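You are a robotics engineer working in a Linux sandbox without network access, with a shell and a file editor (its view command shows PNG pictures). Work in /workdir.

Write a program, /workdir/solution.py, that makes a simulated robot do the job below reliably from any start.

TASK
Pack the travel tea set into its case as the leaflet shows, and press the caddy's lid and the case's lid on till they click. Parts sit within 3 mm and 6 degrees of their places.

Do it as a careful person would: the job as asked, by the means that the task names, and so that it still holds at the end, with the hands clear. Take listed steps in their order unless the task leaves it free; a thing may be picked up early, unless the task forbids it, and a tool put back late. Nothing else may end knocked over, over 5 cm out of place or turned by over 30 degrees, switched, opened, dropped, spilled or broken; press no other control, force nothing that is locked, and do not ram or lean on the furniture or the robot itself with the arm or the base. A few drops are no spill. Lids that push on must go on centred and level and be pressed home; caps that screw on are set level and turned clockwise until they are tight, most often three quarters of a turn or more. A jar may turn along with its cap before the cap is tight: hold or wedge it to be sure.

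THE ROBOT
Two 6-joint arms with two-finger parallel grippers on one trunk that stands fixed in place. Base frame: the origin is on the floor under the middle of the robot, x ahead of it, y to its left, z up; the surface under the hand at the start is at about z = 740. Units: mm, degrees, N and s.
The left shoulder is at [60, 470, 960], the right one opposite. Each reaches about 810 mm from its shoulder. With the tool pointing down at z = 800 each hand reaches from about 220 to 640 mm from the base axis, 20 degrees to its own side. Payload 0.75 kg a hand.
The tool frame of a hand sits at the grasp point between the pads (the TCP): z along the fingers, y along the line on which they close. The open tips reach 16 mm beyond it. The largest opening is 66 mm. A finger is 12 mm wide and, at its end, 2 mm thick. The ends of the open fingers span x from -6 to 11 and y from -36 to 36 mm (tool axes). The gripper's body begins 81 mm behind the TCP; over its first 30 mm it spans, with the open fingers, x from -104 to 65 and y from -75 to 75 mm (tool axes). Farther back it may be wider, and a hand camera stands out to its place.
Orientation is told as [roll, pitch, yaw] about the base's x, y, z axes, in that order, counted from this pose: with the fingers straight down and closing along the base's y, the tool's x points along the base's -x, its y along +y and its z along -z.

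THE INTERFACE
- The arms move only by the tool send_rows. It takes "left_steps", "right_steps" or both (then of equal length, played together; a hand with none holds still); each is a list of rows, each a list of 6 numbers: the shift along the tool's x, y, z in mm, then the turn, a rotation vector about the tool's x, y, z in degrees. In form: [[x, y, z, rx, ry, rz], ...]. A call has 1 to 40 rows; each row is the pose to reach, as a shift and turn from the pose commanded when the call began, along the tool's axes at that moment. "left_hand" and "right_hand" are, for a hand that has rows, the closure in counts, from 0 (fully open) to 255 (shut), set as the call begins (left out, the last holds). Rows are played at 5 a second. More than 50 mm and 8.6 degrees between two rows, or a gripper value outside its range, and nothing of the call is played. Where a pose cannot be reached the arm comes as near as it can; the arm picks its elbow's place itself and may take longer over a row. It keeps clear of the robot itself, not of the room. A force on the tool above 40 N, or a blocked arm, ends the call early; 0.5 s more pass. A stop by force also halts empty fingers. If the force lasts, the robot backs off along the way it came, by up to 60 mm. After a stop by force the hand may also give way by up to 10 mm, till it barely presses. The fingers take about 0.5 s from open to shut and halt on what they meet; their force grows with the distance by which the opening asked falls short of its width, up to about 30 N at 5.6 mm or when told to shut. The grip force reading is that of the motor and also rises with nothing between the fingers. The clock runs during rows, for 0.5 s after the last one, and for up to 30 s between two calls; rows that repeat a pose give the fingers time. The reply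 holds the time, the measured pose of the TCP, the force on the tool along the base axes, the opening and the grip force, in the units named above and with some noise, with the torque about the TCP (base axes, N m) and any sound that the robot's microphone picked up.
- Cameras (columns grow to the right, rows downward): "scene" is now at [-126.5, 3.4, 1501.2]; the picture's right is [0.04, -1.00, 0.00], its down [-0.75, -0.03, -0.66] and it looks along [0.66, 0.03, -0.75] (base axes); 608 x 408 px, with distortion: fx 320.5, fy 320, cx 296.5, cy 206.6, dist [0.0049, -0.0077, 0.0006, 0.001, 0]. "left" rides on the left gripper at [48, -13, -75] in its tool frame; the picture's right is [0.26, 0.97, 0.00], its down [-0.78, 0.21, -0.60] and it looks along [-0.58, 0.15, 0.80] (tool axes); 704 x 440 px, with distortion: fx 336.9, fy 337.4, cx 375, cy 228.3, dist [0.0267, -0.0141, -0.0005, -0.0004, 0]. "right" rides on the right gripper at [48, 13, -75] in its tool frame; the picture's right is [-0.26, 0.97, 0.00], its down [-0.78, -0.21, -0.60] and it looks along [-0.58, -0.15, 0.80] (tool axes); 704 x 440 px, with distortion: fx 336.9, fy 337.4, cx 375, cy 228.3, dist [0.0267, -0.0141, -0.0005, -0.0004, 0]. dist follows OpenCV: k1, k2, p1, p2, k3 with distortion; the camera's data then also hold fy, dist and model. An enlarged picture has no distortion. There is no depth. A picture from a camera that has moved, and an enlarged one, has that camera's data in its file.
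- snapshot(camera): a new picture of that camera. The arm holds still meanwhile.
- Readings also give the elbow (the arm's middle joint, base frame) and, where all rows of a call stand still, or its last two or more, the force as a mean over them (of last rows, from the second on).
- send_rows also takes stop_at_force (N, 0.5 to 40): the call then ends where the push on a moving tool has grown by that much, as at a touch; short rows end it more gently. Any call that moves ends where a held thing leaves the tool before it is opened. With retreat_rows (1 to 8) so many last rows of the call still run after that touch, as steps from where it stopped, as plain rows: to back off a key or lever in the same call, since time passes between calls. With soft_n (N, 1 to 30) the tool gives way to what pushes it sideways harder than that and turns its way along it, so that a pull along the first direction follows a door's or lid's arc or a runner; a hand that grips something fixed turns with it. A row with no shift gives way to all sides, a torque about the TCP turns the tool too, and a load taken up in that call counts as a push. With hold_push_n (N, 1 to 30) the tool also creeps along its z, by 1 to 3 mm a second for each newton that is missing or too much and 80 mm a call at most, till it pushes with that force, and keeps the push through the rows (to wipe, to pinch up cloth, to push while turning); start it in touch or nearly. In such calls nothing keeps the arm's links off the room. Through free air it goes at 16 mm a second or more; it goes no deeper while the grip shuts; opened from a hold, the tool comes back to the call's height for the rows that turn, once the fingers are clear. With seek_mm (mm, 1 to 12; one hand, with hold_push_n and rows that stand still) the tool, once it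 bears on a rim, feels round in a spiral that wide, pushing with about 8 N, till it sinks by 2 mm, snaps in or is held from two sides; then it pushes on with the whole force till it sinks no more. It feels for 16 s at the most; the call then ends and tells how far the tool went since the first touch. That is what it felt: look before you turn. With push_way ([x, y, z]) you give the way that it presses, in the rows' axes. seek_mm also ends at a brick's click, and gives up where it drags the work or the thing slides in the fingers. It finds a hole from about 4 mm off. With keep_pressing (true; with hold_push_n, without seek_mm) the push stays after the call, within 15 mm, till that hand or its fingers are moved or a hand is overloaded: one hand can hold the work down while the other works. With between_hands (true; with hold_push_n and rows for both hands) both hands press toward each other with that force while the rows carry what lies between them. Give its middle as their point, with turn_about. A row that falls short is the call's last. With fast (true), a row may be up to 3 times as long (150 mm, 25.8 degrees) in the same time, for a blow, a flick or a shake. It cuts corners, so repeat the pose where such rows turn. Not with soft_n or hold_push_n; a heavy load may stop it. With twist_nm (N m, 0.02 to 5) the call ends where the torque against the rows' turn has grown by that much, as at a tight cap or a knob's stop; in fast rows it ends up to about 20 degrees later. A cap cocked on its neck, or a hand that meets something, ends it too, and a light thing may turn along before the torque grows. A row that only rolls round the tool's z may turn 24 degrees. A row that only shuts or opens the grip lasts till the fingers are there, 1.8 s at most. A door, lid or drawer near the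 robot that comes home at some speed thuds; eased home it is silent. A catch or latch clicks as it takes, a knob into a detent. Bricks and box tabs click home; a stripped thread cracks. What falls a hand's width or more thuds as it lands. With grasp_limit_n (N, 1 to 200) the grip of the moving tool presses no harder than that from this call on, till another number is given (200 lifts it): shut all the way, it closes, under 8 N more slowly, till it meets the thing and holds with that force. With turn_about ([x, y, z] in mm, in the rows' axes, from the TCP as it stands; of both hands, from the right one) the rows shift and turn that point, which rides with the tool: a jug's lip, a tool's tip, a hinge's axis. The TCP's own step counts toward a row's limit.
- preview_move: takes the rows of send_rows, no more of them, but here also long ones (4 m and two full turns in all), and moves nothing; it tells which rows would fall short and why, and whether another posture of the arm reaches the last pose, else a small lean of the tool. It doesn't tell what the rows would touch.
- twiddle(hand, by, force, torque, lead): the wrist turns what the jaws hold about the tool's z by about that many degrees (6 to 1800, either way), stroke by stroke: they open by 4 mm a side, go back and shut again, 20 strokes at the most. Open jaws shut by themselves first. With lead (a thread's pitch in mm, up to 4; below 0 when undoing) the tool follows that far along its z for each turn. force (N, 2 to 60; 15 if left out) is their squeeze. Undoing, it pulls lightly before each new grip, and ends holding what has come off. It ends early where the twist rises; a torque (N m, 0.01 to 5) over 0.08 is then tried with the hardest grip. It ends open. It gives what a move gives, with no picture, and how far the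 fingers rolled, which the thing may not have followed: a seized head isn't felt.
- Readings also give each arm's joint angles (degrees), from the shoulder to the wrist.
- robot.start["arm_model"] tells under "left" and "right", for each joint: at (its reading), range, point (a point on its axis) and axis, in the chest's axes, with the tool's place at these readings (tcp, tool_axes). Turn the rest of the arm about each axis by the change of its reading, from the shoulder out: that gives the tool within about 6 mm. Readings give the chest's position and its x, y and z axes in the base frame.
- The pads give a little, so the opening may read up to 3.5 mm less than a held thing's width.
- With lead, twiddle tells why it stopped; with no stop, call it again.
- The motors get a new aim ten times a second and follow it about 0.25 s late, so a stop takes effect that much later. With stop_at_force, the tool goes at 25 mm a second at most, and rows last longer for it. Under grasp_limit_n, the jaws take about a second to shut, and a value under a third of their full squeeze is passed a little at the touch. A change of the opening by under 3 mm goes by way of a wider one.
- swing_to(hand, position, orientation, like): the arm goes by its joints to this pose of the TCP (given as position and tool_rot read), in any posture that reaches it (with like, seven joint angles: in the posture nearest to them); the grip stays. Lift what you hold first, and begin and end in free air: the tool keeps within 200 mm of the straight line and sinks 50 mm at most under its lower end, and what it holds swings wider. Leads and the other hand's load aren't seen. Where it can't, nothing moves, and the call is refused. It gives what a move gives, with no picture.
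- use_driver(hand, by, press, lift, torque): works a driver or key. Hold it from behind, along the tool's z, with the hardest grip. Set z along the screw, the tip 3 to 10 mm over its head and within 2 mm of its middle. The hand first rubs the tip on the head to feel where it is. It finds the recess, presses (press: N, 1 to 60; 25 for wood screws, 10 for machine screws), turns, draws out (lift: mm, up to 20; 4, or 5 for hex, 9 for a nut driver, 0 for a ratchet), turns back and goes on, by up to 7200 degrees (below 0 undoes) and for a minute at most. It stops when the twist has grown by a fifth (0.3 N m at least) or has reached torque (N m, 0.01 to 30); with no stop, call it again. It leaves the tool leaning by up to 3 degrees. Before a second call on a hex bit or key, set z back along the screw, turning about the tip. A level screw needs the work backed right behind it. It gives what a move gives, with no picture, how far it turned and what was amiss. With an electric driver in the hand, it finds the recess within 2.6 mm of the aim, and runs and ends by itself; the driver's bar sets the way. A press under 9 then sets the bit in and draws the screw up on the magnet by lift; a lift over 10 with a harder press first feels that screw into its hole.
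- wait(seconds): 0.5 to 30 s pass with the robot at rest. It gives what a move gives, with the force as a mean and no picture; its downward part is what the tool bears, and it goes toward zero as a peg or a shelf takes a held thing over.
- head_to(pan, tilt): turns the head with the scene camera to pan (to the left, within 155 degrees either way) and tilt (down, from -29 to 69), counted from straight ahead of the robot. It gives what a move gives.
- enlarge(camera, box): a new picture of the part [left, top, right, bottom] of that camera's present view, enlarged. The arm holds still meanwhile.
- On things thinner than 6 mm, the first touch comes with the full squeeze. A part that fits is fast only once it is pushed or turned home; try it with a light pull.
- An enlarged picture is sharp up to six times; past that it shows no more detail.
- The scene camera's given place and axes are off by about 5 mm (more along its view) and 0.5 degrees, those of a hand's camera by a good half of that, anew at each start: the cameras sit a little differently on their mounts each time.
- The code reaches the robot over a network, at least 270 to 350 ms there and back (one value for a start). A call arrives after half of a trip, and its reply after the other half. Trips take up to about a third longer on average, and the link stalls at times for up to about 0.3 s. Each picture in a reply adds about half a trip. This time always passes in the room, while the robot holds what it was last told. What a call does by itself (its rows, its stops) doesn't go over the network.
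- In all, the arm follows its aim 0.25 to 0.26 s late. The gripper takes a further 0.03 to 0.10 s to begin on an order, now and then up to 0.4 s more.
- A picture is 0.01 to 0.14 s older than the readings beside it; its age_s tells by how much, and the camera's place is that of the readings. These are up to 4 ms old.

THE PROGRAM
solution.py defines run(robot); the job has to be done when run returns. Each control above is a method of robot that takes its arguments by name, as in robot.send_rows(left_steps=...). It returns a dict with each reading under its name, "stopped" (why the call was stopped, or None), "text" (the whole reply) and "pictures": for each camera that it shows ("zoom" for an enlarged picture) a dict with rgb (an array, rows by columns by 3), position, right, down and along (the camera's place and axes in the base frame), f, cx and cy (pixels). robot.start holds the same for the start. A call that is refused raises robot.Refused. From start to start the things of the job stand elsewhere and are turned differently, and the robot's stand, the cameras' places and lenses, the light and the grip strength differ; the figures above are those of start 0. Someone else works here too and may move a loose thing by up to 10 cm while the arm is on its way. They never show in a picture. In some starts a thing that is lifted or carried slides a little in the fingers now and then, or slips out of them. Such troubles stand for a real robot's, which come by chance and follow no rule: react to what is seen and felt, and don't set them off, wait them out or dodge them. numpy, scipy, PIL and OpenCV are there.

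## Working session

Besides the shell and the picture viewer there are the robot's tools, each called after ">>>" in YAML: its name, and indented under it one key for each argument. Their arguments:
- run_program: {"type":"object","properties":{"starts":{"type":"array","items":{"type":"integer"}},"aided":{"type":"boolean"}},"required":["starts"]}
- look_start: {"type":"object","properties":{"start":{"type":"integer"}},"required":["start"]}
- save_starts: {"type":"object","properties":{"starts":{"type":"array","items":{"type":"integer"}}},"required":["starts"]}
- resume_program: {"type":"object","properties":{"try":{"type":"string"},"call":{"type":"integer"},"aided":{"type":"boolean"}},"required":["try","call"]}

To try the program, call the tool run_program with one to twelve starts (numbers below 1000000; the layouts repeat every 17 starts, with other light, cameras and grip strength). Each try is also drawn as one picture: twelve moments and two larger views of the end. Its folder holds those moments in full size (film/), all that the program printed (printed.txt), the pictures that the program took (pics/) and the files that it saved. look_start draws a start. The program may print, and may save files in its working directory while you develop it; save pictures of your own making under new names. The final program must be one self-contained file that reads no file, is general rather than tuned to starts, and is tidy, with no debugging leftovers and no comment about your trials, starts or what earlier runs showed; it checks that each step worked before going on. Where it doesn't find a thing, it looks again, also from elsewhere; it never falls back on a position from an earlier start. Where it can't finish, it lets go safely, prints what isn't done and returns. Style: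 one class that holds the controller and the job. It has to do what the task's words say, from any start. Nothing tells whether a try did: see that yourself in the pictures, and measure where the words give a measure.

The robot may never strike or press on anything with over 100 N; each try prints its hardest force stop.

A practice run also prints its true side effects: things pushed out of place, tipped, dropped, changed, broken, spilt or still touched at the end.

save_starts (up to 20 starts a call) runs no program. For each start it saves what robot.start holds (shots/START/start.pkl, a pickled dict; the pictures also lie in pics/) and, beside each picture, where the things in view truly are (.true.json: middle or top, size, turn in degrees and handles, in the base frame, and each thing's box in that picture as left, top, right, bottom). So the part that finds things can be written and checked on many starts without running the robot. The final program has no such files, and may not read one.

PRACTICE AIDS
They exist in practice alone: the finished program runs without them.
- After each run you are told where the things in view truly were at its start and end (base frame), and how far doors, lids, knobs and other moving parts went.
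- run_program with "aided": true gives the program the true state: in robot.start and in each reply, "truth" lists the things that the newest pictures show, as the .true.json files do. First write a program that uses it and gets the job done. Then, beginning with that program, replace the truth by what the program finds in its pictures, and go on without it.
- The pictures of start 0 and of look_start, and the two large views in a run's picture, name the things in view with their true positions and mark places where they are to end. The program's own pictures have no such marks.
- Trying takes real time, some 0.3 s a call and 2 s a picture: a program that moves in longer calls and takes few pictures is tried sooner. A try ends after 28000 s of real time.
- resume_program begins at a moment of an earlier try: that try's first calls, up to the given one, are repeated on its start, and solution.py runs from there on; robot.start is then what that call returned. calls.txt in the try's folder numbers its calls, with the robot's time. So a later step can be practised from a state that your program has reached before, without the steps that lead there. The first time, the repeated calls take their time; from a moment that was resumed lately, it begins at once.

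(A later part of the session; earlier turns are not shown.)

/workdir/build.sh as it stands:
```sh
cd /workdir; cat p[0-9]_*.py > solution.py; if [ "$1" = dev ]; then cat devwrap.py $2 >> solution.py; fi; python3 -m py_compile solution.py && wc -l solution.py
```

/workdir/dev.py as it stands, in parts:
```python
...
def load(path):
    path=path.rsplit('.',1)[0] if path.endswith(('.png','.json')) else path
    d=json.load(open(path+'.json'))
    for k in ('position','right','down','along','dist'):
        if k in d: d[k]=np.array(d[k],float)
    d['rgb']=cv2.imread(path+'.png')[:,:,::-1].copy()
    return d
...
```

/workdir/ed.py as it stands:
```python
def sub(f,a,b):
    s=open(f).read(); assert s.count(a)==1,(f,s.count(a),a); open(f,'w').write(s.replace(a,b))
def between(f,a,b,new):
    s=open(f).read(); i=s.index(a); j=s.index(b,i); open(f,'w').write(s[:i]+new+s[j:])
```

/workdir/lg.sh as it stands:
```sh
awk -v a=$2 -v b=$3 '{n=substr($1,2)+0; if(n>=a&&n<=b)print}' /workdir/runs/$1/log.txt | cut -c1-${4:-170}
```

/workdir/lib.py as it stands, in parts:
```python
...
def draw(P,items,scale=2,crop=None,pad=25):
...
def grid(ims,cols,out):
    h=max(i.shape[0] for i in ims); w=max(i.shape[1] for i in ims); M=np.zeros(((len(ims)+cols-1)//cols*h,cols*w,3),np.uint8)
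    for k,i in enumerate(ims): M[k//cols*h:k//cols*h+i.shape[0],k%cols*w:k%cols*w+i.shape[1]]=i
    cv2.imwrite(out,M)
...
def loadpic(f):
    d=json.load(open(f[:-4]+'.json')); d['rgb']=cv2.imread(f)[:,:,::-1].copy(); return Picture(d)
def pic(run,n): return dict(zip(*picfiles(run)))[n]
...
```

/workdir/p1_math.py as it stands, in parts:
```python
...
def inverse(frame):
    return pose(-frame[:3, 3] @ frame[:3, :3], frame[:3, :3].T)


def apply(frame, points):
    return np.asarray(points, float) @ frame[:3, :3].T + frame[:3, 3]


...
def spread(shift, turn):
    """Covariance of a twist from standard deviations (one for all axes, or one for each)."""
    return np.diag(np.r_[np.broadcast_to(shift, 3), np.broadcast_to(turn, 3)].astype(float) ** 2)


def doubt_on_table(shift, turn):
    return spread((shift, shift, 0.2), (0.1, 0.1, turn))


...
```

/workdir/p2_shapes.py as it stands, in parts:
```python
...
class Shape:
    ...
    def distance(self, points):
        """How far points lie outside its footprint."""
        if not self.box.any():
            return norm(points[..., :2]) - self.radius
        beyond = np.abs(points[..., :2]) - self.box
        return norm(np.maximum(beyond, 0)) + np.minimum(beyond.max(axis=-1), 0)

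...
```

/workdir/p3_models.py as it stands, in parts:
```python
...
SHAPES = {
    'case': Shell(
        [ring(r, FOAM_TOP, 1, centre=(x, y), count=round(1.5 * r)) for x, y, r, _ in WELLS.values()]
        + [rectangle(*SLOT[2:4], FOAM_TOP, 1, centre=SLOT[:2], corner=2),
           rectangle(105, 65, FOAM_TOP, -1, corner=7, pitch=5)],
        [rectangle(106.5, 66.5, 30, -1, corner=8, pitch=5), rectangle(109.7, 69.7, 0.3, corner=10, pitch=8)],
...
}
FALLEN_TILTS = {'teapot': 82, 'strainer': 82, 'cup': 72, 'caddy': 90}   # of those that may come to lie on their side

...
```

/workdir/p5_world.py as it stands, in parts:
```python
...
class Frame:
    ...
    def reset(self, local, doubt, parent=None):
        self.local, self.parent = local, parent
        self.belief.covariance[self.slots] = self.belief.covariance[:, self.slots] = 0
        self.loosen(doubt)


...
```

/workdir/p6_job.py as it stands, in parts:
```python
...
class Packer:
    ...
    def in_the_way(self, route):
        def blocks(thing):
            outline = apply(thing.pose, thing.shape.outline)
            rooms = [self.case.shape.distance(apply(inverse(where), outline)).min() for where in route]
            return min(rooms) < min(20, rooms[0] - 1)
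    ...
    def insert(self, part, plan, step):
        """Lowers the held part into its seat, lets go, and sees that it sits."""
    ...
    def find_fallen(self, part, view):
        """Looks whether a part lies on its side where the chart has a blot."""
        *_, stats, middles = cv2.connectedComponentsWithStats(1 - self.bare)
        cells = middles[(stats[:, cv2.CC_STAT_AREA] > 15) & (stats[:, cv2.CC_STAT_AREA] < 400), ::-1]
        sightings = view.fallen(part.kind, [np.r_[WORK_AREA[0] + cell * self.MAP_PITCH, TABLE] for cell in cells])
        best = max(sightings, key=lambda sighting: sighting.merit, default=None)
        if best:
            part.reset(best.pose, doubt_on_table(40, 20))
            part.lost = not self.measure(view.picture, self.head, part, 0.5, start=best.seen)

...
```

>>> run_program:
  starts: [86,87,88,89,90,91]
  aided: true

```text
start 86: the program ran to its end; ended at 561 s after 310 calls; force stops 0; side effects: none; picture: runs/029_start86/film.png
truly, at the start (base frame, mm): fitted travel case middle [564.0, 94.0, 759.0], turned 97.0 degrees; glass pitcher middle [362.0, -51.0, 767.0], turned -109.0 degrees; travel teapot middle [377.0, -201.0, 763.0], turned -103.0 degrees; china strainer middle [350.0, -326.0, 755.0], turned 16.0 degrees; travel teapot lid middle [396.0, 48.0, 754.0], turned 180.0 degrees; travel cup middle [482.0, 263.0, 755.0], turned -90.0 degrees; travel cup middle [570.0, 329.0, 755.0], turned -120.0 degrees; travel cup middle [619.0, 483.0, 755.0], turned 176.0 degrees; travel cup middle [437.0, 522.0, 755.0], turned -106.0 degrees; travel cup middle [475.0, 392.0, 755.0], turned 26.0 degrees; travel cup middle [532.0, 522.0, 755.0], turned -86.0 degrees; pocket caddy middle [398.0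, 285.0, 769.0], turned -114.0 degrees; clay persimmon middle [328.0, 487.0, 755.0], turned -78.0 degrees; bamboo leaf scoop middle [377.0, 170.0, 748.0], turned -35.0 degrees; pocket caddy lid middle [325.0, 276.0, 748.0], turned 90.0 degrees; travel case lid middle [582.0, -197.0, 786.0], turned 45.0 degrees
truly, at the end (base frame, mm): fitted travel case middle [564.0, 94.0, 759.0], turned 97.0 degrees; glass pitcher middle [362.0, -51.0, 767.0], turned -109.0 degrees; travel teapot middle [377.0, -201.0, 763.0], turned -103.0 degrees; china strainer middle [454.0, -323.0, 755.0], turned -77.0 degrees; travel teapot lid middle [396.0, 48.0, 754.0], turned 180.0 degrees; travel cup middle [482.0, 263.0, 755.0], turned -90.0 degrees; travel cup middle [567.0, 348.0, 759.0], turned -169.0 degrees; travel cup middle [619.0, 483.0, 755.0], turned 176.0 degrees; travel cup middle [437.0, 522.0, 755.0], turned -106.0 degrees; travel cup middle [494.0, 410.0, 755.0], turned -80.0 degrees; travel cup middle [532.0, 522.0, 755.0], turned -86.0 degrees; pocket caddy middle [329.0, 116.0, 769.0], turned -124.0 degrees; clay persimmon middle [328.0, 487.0, 755.0], turned -78.0 degrees; bamboo leaf scoop middle [377.0, 170.0, 748.0], turned -35.0 degrees; pocket caddy lid middle [325.0, 276.0, 748.0], turned 90.0 degrees; travel case lid middle [582.0, -197.0, 786.0], turned 45.0 degrees
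[59] found cup  0 [561. 347. 740.]
[61] setback the cup is not where it was
[70] found cup  0 [561. 348. 740.]
[72] setback the cup is not where it was
[81] found cup  0 [561. 348. 740.]
[83] setback the cup is not where it was
[148] found caddy  89 [432. 243. 762.]
[175] stood up caddy
[217] found cup  0 [498. 408. 740.]
[237] stood up cup
[285] found strainer  0 [ 466. -305.  740.]
[308] stood up strainer

start 87: the program ran to its end; ended at 1189 s after 456 calls; force stops 0; side effects: none; picture: runs/029_start87/film.png
truly, at the start (base frame, mm): fitted travel case middle [517.0, 24.0, 759.0], turned -85.0 degrees; glass pitcher middle [390.0, -161.0, 767.0], turned -84.0 degrees; travel teapot middle [404.0, -280.0, 763.0], turned -93.0 degrees; china strainer middle [398.0, -447.0, 755.0], turned 151.0 degrees; travel teapot lid middle [333.0, 2.0, 754.0], turned -83.0 degrees; travel cup middle [384.0, 502.0, 755.0], turned -138.0 degrees; travel cup middle [389.0, 391.0, 755.0], turned -86.0 degrees; travel cup middle [308.0, 402.0, 755.0], turned 15.0 degrees; travel cup middle [647.0, -55.0, 755.0], turned -1.0 degrees; travel cup middle [544.0, 272.0, 755.0], turned 62.0 degrees; travel cup middle [633.0, 291.0, 755.0], turned -125.0 degrees; pocket caddy middle [323.0, 199.0, 769.0], turned -166.0 degrees; clay persimmon middle [485.0, 475.0, 755.0], turned -173.0 degrees; bamboo leaf scoop middle [320.0, -96.0, 748.0], turned -89.0 degrees; pocket caddy lid middle [403.0, 266.0, 748.0], turned 23.0 degrees; travel case lid middle [589.0, -232.0, 786.0], turned 31.0 degrees
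truly, at the end (base frame, mm): fitted travel case middle [517.0, 24.0, 759.0], turned -85.0 degrees; glass pitcher middle [390.0, -161.0, 767.0], turned -84.0 degrees; travel teapot middle [405.0, -279.0, 763.0], turned -91.0 degrees; china strainer middle [398.0, -447.0, 755.0], turned 151.0 degrees; travel teapot lid middle [333.0, 2.0, 754.0], turned -83.0 degrees; travel cup middle [384.0, 502.0, 755.0], turned -138.0 degrees; travel cup middle [389.0, 391.0, 755.0], turned -86.0 degrees; travel cup middle [480.0, 340.0, 759.0], turned -127.0 degrees; travel cup middle [647.0, -55.0, 755.0], turned -1.0 degrees; travel cup middle [540.0, 279.0, 759.0], turned 114.0 degrees; travel cup middle [633.0, 291.0, 755.0], turned -125.0 degrees; pocket caddy middle [465.0, 209.0, 769.0], turned -150.0 degrees; clay persimmon middle [485.0, 475.0, 755.0], turned -173.0 degrees; bamboo leaf scoop middle [320.0, -96.0, 748.0], turned -89.0 degrees; pocket caddy lid middle [403.0, 266.0, 748.0], turned 23.0 degrees; travel case lid middle [589.0, -232.0, 786.0], turned 31.0 degrees
[92] found cup lost 72 [454. 349. 756.]
[188] found caddy  89 [362. 190. 762.]
[213] stood up caddy
[312] found cup  0 [523. 277. 740.]
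[316] setback the cup is not where it was
[351] found cup  0 [523. 277. 740.]
[355] setback the cup is not where it was
[390] found cup  0 [523. 278. 740.]
[394] setback the cup is not where it was
[443] setback outer the teapot is not where it was

start 88: the program crashed; ended at 990 s after 405 calls; force stops 0; side effects: travel pot is still touched; picture: runs/029_start88/film.png
truly, at the start (base frame, mm): fitted travel case middle [531.0, -22.0, 759.0], turned -91.0 degrees; glass pitcher middle [494.0, -202.0, 767.0], turned 108.0 degrees; travel teapot middle [397.0, -309.0, 763.0], turned -10.0 degrees; china strainer middle [529.0, -476.0, 755.0], turned -154.0 degrees; travel teapot lid middle [369.0, -106.0, 754.0], turned 60.0 degrees; travel cup middle [490.0, 289.0, 755.0], turned -83.0 degrees; travel cup middle [587.0, 396.0, 755.0], turned -10.0 degrees; travel cup middle [495.0, 186.0, 755.0], turned -158.0 degrees; travel cup middle [362.0, 194.0, 755.0], turned -158.0 degrees; travel cup middle [498.0, 473.0, 755.0], turned -157.0 degrees; travel cup middle [493.0, 392.0, 755.0], turned 95.0 degrees; pocket caddy middle [615.0, 287.0, 769.0], turned 88.0 degrees; clay persimmon middle [598.0, 193.0, 755.0], turned -99.0 degrees; bamboo leaf scoop middle [386.0, 313.0, 748.0], turned -50.0 degrees; pocket caddy lid middle [393.0, 85.0, 748.0], turned 103.0 degrees; travel case lid middle [649.0, -278.0, 786.0], turned -95.0 degrees
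truly, at the end (base frame, mm): fitted travel case middle [531.0, -22.0, 759.0], turned -91.0 degrees; glass pitcher middle [494.0, -202.0, 767.0], turned 108.0 degrees; travel teapot middle [25.0, 12.0, 866.0], turned -143.0 degrees; china strainer middle [529.0, -476.0, 755.0], turned -154.0 degrees; travel teapot lid middle [369.0, -106.0, 754.0], turned 60.0 degrees; travel cup middle [476.0, 298.0, 755.0], turned -80.0 degrees; travel cup middle [587.0, 396.0, 755.0], turned -10.0 degrees; travel cup middle [495.0, 186.0, 755.0], turned -158.0 degrees; travel cup middle [362.0, 194.0, 755.0], turned -158.0 degrees; travel cup middle [470.0, 454.0, 755.0], turned 172.0 degrees; travel cup middle [493.0, 383.0, 759.0], turned 30.0 degrees; pocket caddy middle [417.0, 253.0, 769.0], turned 71.0 degrees; clay persimmon middle [598.0, 193.0, 755.0], turned -99.0 degrees; bamboo leaf scoop middle [595.0, 526.0, 748.0], turned 6.0 degrees; pocket caddy lid middle [393.0, 85.0, 748.0], turned 103.0 degrees; travel case lid middle [649.0, -278.0, 786.0], turned -95.0 degrees
[63] found cup  0 [694. 309. 740.]
[65] setback the cup is not where it was
[80] found cup  0 [686. 317. 740.]
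[82] setback the cup is not where it was
[93] found cup  0 [693. 309. 740.]
[95] setback the cup is not where it was
[175] found caddy  89 [607. 297. 762.]
[222] stood up caddy
[318] found cup  0 [474. 455. 740.]
[339] stood up cup
[390] setback the right arm fell short
[395] setback the right arm fell short
[400] setback the right arm fell short
Traceback (most recent call last):
  File "solution.py", line 1743, in run
    try: d.run()
         ~~~~~^^
  File "solution.py", line 1773, in _run
    s.clear_hands()
    ~~~~~~~~~~~~~^^
  File "solution.py", line 1307, in clear_hands
    self.set_down(arm, arm.origin)
    ~~~~~~~~~~~~~^^^^^^^^^^^^^^^^^
  File "solution.py", line 1194, in set_down
    blocked = self.lower(arm, tool, heights, speed=60, slack=13) > 13 or self.lower(arm, tool, [-0.5], speed=25) > 13
              ~~~~~~~~~~^^^^^^^^^^^^^^^^^^^^^^^^^^^^^^^^^^^^^^^^
  File "solution.py", line 1680, in lower
    lag=super().lower(arm,tool,heights,speed,**k); h=arm.tool.place[2]-tool[2,3]-lag; s.report('  lower',round(h,1),gap(shifted(tool,Z*h),arm.tool.pose)); return lag
  File "solution.py", line 1269, in lower
    self.move(arm, goal, speed=speed, free=False)
    ~~~~~~~~~^^^^^^^^^^^^^^^^^^^^^^^^^^^^^^^^^^^^
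  File "solution.py", line 1594, in move
    self.send(arm, paced(arm.commanded, orders), opening)
    ~~~~~~~~~^^^^^^^^^^^^^^^^^^^^^^^^^^^^^^^^^^^^^^^^^^^^
  File "solution.py", line 1632, in send
    raise Setback(reply['stopped'] or f'the {arm.side} arm fell short')
<run_path>.Setback: the right arm fell short

start 89: the program ran to its end; ended at 1142 s after 490 calls; force stops 0; side effects: none; picture: runs/029_start89/film.png
truly, at the start (base frame, mm): fitted travel case middle [511.0, 56.0, 759.0], turned -93.0 degrees; glass pitcher middle [365.0, -103.0, 767.0], turned 14.0 degrees; travel teapot middle [492.0, -362.0, 763.0], turned 55.0 degrees; china strainer middle [341.0, -394.0, 755.0], turned -95.0 degrees; travel teapot lid middle [315.0, 4.0, 754.0], turned 75.0 degrees; travel cup middle [645.0, 35.0, 755.0], turned -42.0 degrees; travel cup middle [576.0, 419.0, 755.0], turned 155.0 degrees; travel cup middle [417.0, 280.0, 755.0], turned 116.0 degrees; travel cup middle [327.0, 334.0, 755.0], turned 161.0 degrees; travel cup middle [528.0, 322.0, 755.0], turned -28.0 degrees; travel cup middle [419.0, 429.0, 755.0], turned 13.0 degrees; pocket caddy middle [502.0, 237.0, 769.0], turned -165.0 degrees; clay persimmon middle [330.0, 413.0, 755.0], turned 98.0 degrees; bamboo leaf scoop middle [324.0, 116.0, 748.0], turned 123.0 degrees; pocket caddy lid middle [525.0, 519.0, 748.0], turned 65.0 degrees; travel case lid middle [574.0, -189.0, 786.0], turned 176.0 degrees
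truly, at the end (base frame, mm): fitted travel case middle [511.0, 56.0, 759.0], turned -93.0 degrees; glass pitcher middle [365.0, -103.0, 767.0], turned 14.0 degrees; travel teapot middle [471.0, -327.0, 763.0], turned 82.0 degrees; china strainer middle [341.0, -394.0, 755.0], turned -95.0 degrees; travel teapot lid middle [315.0, 4.0, 754.0], turned 75.0 degrees; travel cup middle [645.0, 35.0, 755.0], turned -42.0 degrees; travel cup middle [604.0, 476.0, 755.0], turned 171.0 degrees; travel cup middle [421.0, 269.0, 755.0], turned 42.0 degrees; travel cup middle [460.0, 395.0, 759.0], turned 178.0 degrees; travel cup middle [525.0, 324.0, 755.0], turned -27.0 degrees; travel cup middle [458.0, 576.0, 755.0], turned 42.0 degrees; pocket caddy middle [386.0, 190.0, 769.0], turned -160.0 degrees; clay persimmon middle [330.0, 413.0, 755.0], turned 98.0 degrees; bamboo leaf scoop middle [324.0, 116.0, 748.0], turned 123.0 degrees; pocket caddy lid middle [525.0, 519.0, 748.0], turned 65.0 degrees; travel case lid middle [574.0, -189.0, 786.0], turned 176.0 degrees
[62] found cup  0 [398. 285. 740.]
[84] stood up cup
[151] found caddy  90 [514. 212. 762.]
[216] stood up caddy
[285] found cup  71 [464. 411. 756.]
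[291] setback the cup is not where it was
[326] found cup  71 [464. 411. 756.]
[332] setback the cup is not where it was
[367] found cup  71 [464. 411. 756.]
[373] setback the cup is not where it was
[465] found teapot  0 [ 481. -304.  740.]
[488] stood up teapot

start 90: the program ran to its end; ended at 1334 s after 507 calls; force stops 0; side effects: none; picture: runs/029_start90/film.png
truly, at the start (base frame, mm): fitted travel case middle [500.0, -46.0, 759.0], turned -77.0 degrees; glass pitcher middle [319.0, -221.0, 767.0], turned -51.0 degrees; travel teapot middle [318.0, -390.0, 763.0], turned -109.0 degrees; china strainer middle [401.0, -506.0, 755.0], turned 66.0 degrees; travel teapot lid middle [340.0, -89.0, 754.0], turned -47.0 degrees; travel cup middle [516.0, 128.0, 755.0], turned -105.0 degrees; travel cup middle [530.0, 209.0, 755.0], turned -3.0 degrees; travel cup middle [541.0, 344.0, 755.0], turned -10.0 degrees; travel cup middle [421.0, 168.0, 755.0], turned -55.0 degrees; travel cup middle [354.0, 30.0, 755.0], turned 72.0 degrees; travel cup middle [568.0, 439.0, 755.0], turned -9.0 degrees; pocket caddy middle [275.0, 16.0, 769.0], turned -60.0 degrees; clay persimmon middle [337.0, 401.0, 755.0], turned -152.0 degrees; bamboo leaf scoop middle [301.0, 153.0, 748.0], turned 37.0 degrees; pocket caddy lid middle [360.0, 272.0, 748.0], turned -91.0 degrees; travel case lid middle [569.0, -309.0, 786.0], turned -155.0 degrees
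truly, at the end (base frame, mm): fitted travel case middle [500.0, -46.0, 759.0], turned -77.0 degrees; glass pitcher middle [319.0, -221.0, 767.0], turned -51.0 degrees; travel teapot middle [318.0, -390.0, 763.0], turned -109.0 degrees; china strainer middle [508.0, -528.0, 755.0], turned 118.0 degrees; travel teapot lid middle [340.0, -89.0, 754.0], turned -47.0 degrees; travel cup middle [516.0, 128.0, 755.0], turned -105.0 degrees; travel cup middle [530.0, 209.0, 755.0], turned -3.0 degrees; travel cup middle [537.0, 345.0, 759.0], turned -70.0 degrees; travel cup middle [421.0, 168.0, 755.0], turned -55.0 degrees; travel cup middle [366.0, 28.0, 755.0], turned 77.0 degrees; travel cup middle [566.0, 440.0, 759.0], turned -128.0 degrees; pocket caddy middle [355.0, 109.0, 769.0], turned -67.0 degrees; clay persimmon middle [337.0, 401.0, 755.0], turned -152.0 degrees; bamboo leaf scoop middle [301.0, 153.0, 748.0], turned 37.0 degrees; pocket caddy lid middle [360.0, 272.0, 748.0], turned -91.0 degrees; travel case lid middle [569.0, -309.0, 786.0], turned -155.0 degrees
[86] found cup lost 72 [497. 629. 756.]
[187] found caddy  89 [285. -40. 762.]
[213] stood up caddy
[308] found cup  0 [570. 437. 740.]
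[312] setback the cup is not where it was
[347] found cup  0 [570. 438. 740.]
[351] setback the cup is not where it was
[386] found cup  0 [570. 438. 740.]
[390] setback the cup is not where it was
[485] found strainer  0 [ 496. -542.  740.]
[505] stood up strainer

start 91: the program ran to its end; ended at 781 s after 370 calls; force stops 0; side effects: none; picture: runs/029_start91/film.png
truly, at the start (base frame, mm): fitted travel case middle [525.0, 30.0, 759.0], turned -90.0 degrees; glass pitcher middle [377.0, -173.0, 767.0], turned -104.0 degrees; travel teapot middle [349.0, -301.0, 763.0], turned 18.0 degrees; china strainer middle [409.0, -466.0, 755.0], turned 14.0 degrees; travel teapot lid middle [380.0, -8.0, 754.0], turned 59.0 degrees; travel cup middle [492.0, 195.0, 755.0], turned 103.0 degrees; travel cup middle [586.0, 302.0, 755.0], turned -178.0 degrees; travel cup middle [559.0, 427.0, 755.0], turned -1.0 degrees; travel cup middle [315.0, 222.0, 755.0], turned -12.0 degrees; travel cup middle [388.0, 475.0, 755.0], turned -120.0 degrees; travel cup middle [493.0, 279.0, 755.0], turned 74.0 degrees; pocket caddy middle [408.0, 120.0, 769.0], turned 133.0 degrees; clay persimmon middle [408.0, 319.0, 755.0], turned -82.0 degrees; bamboo leaf scoop middle [335.0, 126.0, 748.0], turned -70.0 degrees; pocket caddy lid middle [336.0, 345.0, 748.0], turned 54.0 degrees; travel case lid middle [597.0, -243.0, 786.0], turned 44.0 degrees
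truly, at the end (base frame, mm): fitted travel case middle [525.0, 30.0, 759.0], turned -90.0 degrees; glass pitcher middle [377.0, -173.0, 767.0], turned -104.0 degrees; travel teapot middle [511.0, -427.0, 763.0], turned 50.0 degrees; china strainer middle [409.0, -466.0, 755.0], turned 14.0 degrees; travel teapot lid middle [380.0, -8.0, 754.0], turned 59.0 degrees; travel cup middle [492.0, 195.0, 755.0], turned 103.0 degrees; travel cup middle [586.0, 302.0, 755.0], turned -178.0 degrees; travel cup middle [559.0, 427.0, 755.0], turned -1.0 degrees; travel cup middle [407.0, 204.0, 759.0], turned -27.0 degrees; travel cup middle [388.0, 475.0, 755.0], turned -120.0 degrees; travel cup middle [493.0, 279.0, 755.0], turned 74.0 degrees; pocket caddy middle [475.0, 362.0, 769.0], turned 168.0 degrees; clay persimmon middle [408.0, 319.0, 755.0], turned -82.0 degrees; bamboo leaf scoop middle [335.0, 127.0, 748.0], turned -70.0 degrees; pocket caddy lid middle [336.0, 345.0, 748.0], turned 54.0 degrees; travel case lid middle [597.0, -243.0, 786.0], turned 44.0 degrees
[63] found cup  0 [414. 200. 740.]
[89] stood up cup
[155] found caddy  89 [423. 146. 762.]
[183] stood up caddy
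[253] found cup lost 0 [398. 196. 740.]
[348] found teapot  0 [ 485. -438.  740.]
[368] stood up teapot
```

```bash
cd /workdir; bash lg.sh 029_start88 360 405 200; for s in 86 87 88 89 90 91; do echo == $s; grep -E "LAY|lay:|found|stood" runs/029_start$s/log.txt | cut -c1-90 | tr '\n' ';'; echo; done
```

```text
[360 796s]     identify 5 lost ['cup'] cup 0.84/72 [ 3.5 -0.1 -0.1] t0/0 | persimmon 0.76/72 [ 3.6 -1. -0.1] t0/0
[364 806s]     identify 2 lost ['cup'] teapot 0.66/216 [1.2 0.2 0. ] t0/0 | case lid 0.56/233 [ 1.2 -1.1 -0.1] t0/0
[366 812s]     identify 1 lost ['cup'] pitcher 0.74/144 [ 1.5 -0.7 0.4] t0/0
[368 819s]     identify 0 lost ['cup'] 
[370 827s]     identify 1 lost ['cup'] pitcher 0.70/144 [ 1.5 -0.7 0.4] t0/0
[372 834s]     identify 1 lost ['cup'] strainer 0.71/144 [-0.2 -0.8 0.2] t0/0
[374 840s]     identify 2 lost ['cup'] pitcher 0.67/144 [ 1.6 -0.6 0.4] t0/0 | strainer 0.66/131 [-0.1 -0.8 0.2] t0/0
[374 840s]   LAY teapot [ 440. -300.] 196
[374 840s]   grasp teapot [ 398. -309.] right lean 50 cost 268
[376 853s]     see cup 0.42/58 [-71.2 185.3  5.3] t72/0 | teapot 0.63/175 [0.5 0.5 0.1] t0/0
[378 856s]     see teapot 0.50/189 [1. 0.8 0.1] t0/0
[381 861s]    width 8.0
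[383 863s]     see teapot 0.39/46 [ 0.4 -2.7 0.4] t1/1
[384 867s]   SHORT row 11 (row 11: joint 6 at its end (1 is at the shoulder); short by 4.0 mm and 8.0 degrees)
[384 867s]   lay: the right arm fell short
[389 903s]     see teapot none
[390 908s]   SHORT row 14 (row 14: the arm would meet the robot's body; short by 6.0 mm and 0.0 degrees)
[390 908s] setback the right arm fell short
[394 933s]     see teapot none
[395 936s]   SHORT row 9 (row 9: the arm would meet the robot's body; short by 8.0 mm and 0.0 degrees)
[395 936s] setback the right arm fell short
[399 959s]     see teapot none
[400 963s]   SHORT row 9 (row 9: the arm would meet the robot's body; short by 12.0 mm and 0.0 degrees)
[400 963s] setback the right arm fell short
[404 986s]     see teapot none
[405 990s]   SHORT row 9 (row 9: the arm would meet the robot's body; short by 9.0 mm and 0.0 degrees)
[405 990s]   end
== 86
[29 51s]   LAY cup [570. 325.] 199;[50 95s]   lay: the cup is not where it was;[59 104s] found cup  0 [561. 347. 740.];[70 120s] found cup  0 [561. 348. 740.];[81 136s] found cup  0 [561. 348. 740.];[92 152s]   LAY caddy [405. 235.] 197;[148 296s] found caddy  89 [432. 243. 762.];[175 353s] stood up caddy;[184 360s]   LAY cup [475. 390.] 218;[208 406s]   lay: the cup is not where it was;[217 414s] found cup  0 [498. 408. 740.];[237 449s] stood up cup;[246 454s]   LAY strainer [ 450. -325.] 290;[276 508s]   lay: the strainer is not where it was;[285 514s] found strainer  0 [ 466. -305.  740.];[308 556s] stood up strainer;
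== 87
[29 52s]   LAY cup [455. 340.] 128;[57 113s]   lay: the cup is not where it was;[92 218s] found cup lost 72 [454. 349. 756.];[127 326s]   LAY caddy [350. 170.] 241;[188 476s] found caddy  89 [362. 190. 762.];[213 532s] stood up caddy;[248 632s]   LAY cup [535. 280.] 239;[277 693s]   lay: the cup is not where it was;[312 785s] found cup  0 [523. 277. 740.];[351 895s] found cup  0 [523. 277. 740.];[390 1011s] found cup  0 [523. 278. 740.];[429 1135s]   LAY teapot [ 500. -415.] 231;
== 88
[29 51s]   LAY cup [500. 380.] 315;[52 99s]   lay: the cup is not where it was;[63 113s] found cup  0 [694. 309. 740.];[80 151s] found cup  0 [686. 317. 740.];[93 176s] found cup  0 [693. 309. 740.];[110 215s]   LAY caddy [580. 305.] 174;[175 372s] found caddy  89 [607. 297. 762.];[222 470s] stood up caddy;[257 563s]   LAY cup [500. 475.] 28;[283 612s]   lay: the cup is not where it was;[318 709s] found cup  0 [474. 455. 740.];[339 750s] stood up cup;[374 840s]   LAY teapot [ 440. -300.] 196;[384 867s]   lay: the right arm fell short;
== 89
[29 53s]   LAY cup [430. 280.] 2;[53 104s]   lay: the cup is not where it was;[62 108s] found cup  0 [398. 285. 740.];[84 151s] stood up cup;[93 156s]   LAY caddy [510. 240.] 89;[151 308s] found caddy  90 [514. 212. 762.];[216 430s] stood up caddy;[227 448s]   LAY cup [470. 395.] 271;[250 492s]   lay: the cup is not where it was;[285 588s] found cup  71 [464. 411. 756.];[326 708s] found cup  71 [464. 411. 756.];[367 824s] found cup  71 [464. 411. 756.];[408 940s]   LAY teapot [ 500. -360.] 293;[430 986s]   lay: the teapot is not where it was;[465 1091s] found teapot  0 [ 481. -304.  740.];[488 1137s] stood up teapot;
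== 90
[29 52s]   LAY cup [545. 345.] 326;[86 198s] found cup lost 72 [497. 629. 756.];[121 306s]   LAY caddy [290. -15.] 79;[187 463s] found caddy  89 [285. -40. 762.];[213 526s] stood up caddy;[248 623s]   LAY cup [575. 445.] 257;[308 771s] found cup  0 [570. 437. 740.];[347 878s] found cup  0 [570. 438. 740.];[386 995s] found cup  0 [570. 438. 740.];[425 1120s]   LAY strainer [ 475. -495.] 112;[450 1176s]   lay: the strainer is not where it was;[485 1288s] found strainer  0 [ 496. -542.  740.];[505 1329s] stood up strainer;
== 91
[29 49s]   LAY cup [385. 210.] 167;[53 99s]   lay: the cup is not where it was;[63 110s] found cup  0 [414. 200. 740.];[89 158s] stood up cup;[98 163s]   LAY caddy [400. 130.] 219;[155 312s] found caddy  89 [423. 146. 762.];[183 370s] stood up caddy;[192 375s]   LAY cup [400. 210.] 84;[218 423s]   lay: the cup is not where it was;[253 514s] found cup lost 0 [398. 196. 740.];[288 608s]   LAY teapot [ 465. -370.] 106;[313 651s]   lay: the teapot is not where it was;[348 744s] found teapot  0 [ 485. -438.  740.];[368 776s] stood up teapot;
```

```bash
cd /workdir && bash lg.sh 029_start89 283 292 200; bash lg.sh 029_start86 57 62 200; bash lg.sh 029_start87 310 317 200; bash lg.sh 029_start87 436 445 200; cat > /tmp/a.py <<'E'
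import sys; sys.path.insert(0,'/workdir')
from lib import *
ims=[]
for run,ns in [('029_start89',(289,291)),('029_start86',(61,)),('029_start87',(316,))]:
    L=pickle.load(open(f'runs/{run}/log.pkl','rb'))
    for n in ns:
        P=loadpic(pic(run,n)); e=[x for x in L if x['n']==n and x['kind']=='cup'][-1]
        ims.append(draw(P,[(SHAPES['cup'],inverse(e['cam'])@e['before'],(0,0,255))],scale=1))
grid(ims,2,'v/a.png')
E
python3 /tmp/a.py
```

```text
[283 582s]     identify 1 lost ['cup'] teapot 0.65/194 [ 7.1 1.6 -0.1] t0/0
[285 588s]     identify 2 lost ['cup'] case 0.85/59 [3.9 2. 0.1] t0/0 | teapot 0.65/204 [ 7.1 1.6 -0.1] t0/0
[285 588s] found cup  71 [464. 411. 756.]
[285 588s]   grasp cup [464. 411.] left lean 40 cost 171
[289 604s]     see cup 0.68/90 [2. 1.7 1.6] t71/66 | cup 0.46/90 [1.4 1.3 1.7] t71/66
[291 607s]     see cup 0.35/90 [1.4 1.3 1.7] t71/66
[291 607s] setback the cup is not where it was
[59 104s]     identify 16 lost [] case 0.85/372 [ 0.1 -3.1 0.1] t0/0 | cup 0.81/90 [ 3.9 -1.6 0. ] t0/0
[59 104s] found cup  0 [561. 347. 740.]
[59 104s]   grasp cup [561. 347.] left lean 0 cost 0
[61 116s]     see cup 0.31/72 [-5.9 -0.5 -4. ] t0/66
[61 116s] setback the cup is not where it was
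[310 779s]     identify 0 lost ['cup'] 
[312 785s]     identify 0 lost ['cup'] 
[312 785s] found cup  0 [523. 277. 740.]
[312 785s]   grasp cup [523. 277.] left lean 0 cost 1
[316 800s]     see cup 0.42/57 [-12.2  5.9  1.5] t72/66 | cup 0.14/72 [-17.1 -1.6 -4. ] t0/66
[316 800s] setback the cup is not where it was
[441 1165s]    width 6.8
[443 1167s]     see teapot 0.35/93 [-4.3 6.8 2. ] t0/5
[443 1167s] setback outer the teapot is not where it was
[445 1170s]     see teapot 0.37/92 [-4.  5.3 -0.5] t4/5
```

View /workdir/v/a.png

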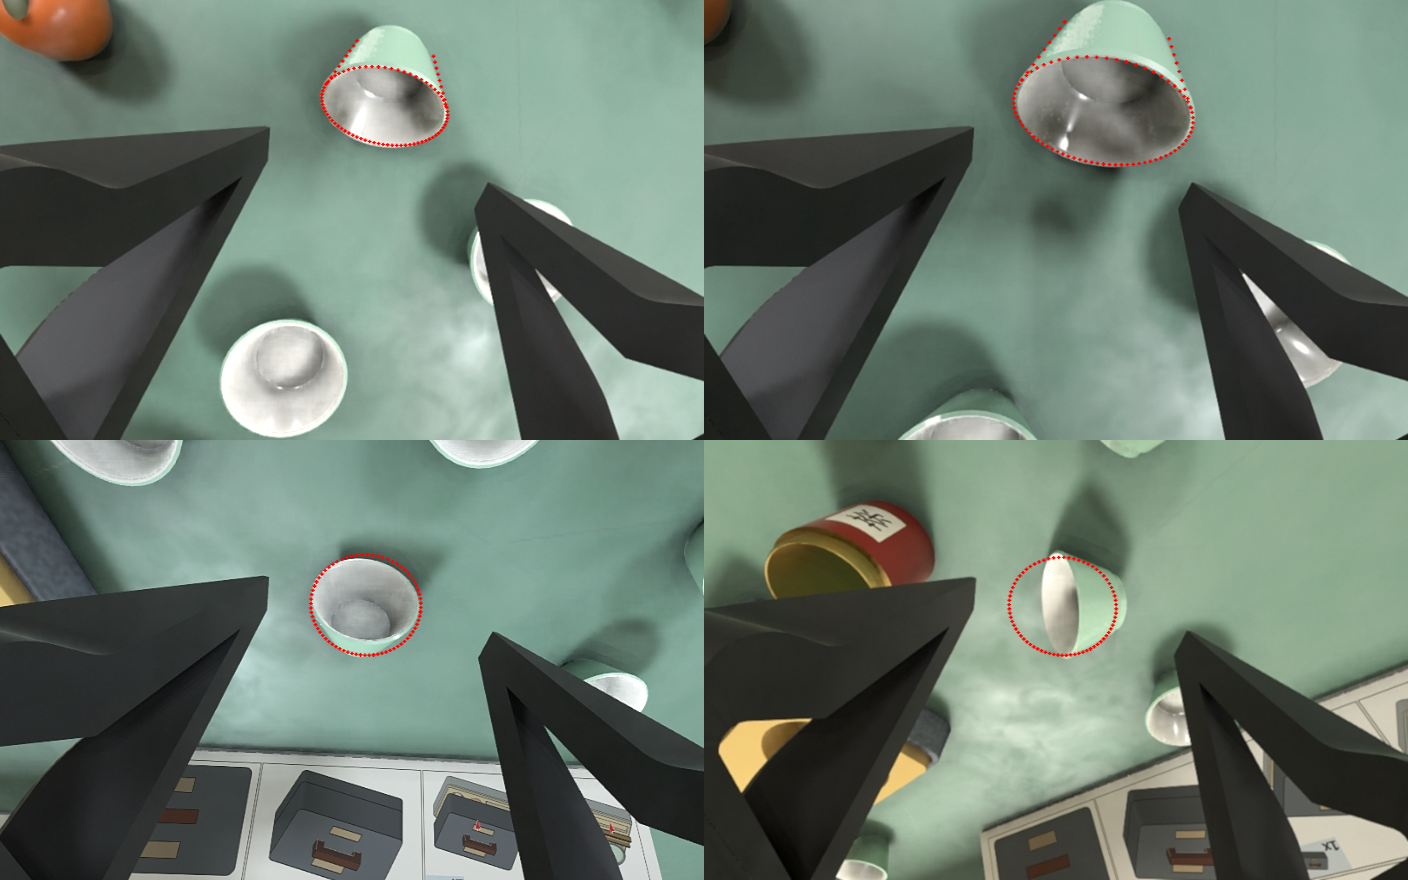

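```bash
cd /workdir && python3 - <<'E'
from ed import *
sub('p3_models.py',"FALLEN_TILTS = {'teapot': 82, 'strainer': 82, 'cup': 72, 'caddy': 90}   # of those that may come to lie on their side",
 "FALLEN_TILTS = {'cup': 66, 'caddy': 90}   # of the parts that can come to rest on their side")
f='p6_job.py'
sub(f,"            part.reset(best.pose, doubt_on_table(40, 20))","            part.reset(best.pose, spread((40, 40, 1), (2, 2, 20)))")
sub(f,"            outline = apply(thing.pose, thing.shape.outline)\n            rooms = [self.case.shape.distance(apply(inverse(where), outline)).min() for where in route]",
      "            hull = apply(thing.pose, thing.shape.hull)\n            rooms = [self.case.shape.distance(apply(inverse(where), hull)).min() for where in route]")
E
bash build.sh dev; OMP_NUM_THREADS=1 python3 dry.py 20 | cut -c100-; awk 'length>130{print FILENAME": "FNR}' p[0-9]_*.py; grep -h "grasp case lid" runs/02[3-8]*/log.txt | awk '{print $NF}' | sort -n | tail -8 | tr '\n' ' '
```

```text
1746 solution.py
 cup:l15 cup:l5 cup:l15 cup:l5 cup:l15 cad:l10 cadlid:l10 sco:l0 per:l20(106) caslid:r10~4(500)
p6_job.py: 464
25 25 25 25 33 38 39 140 
```

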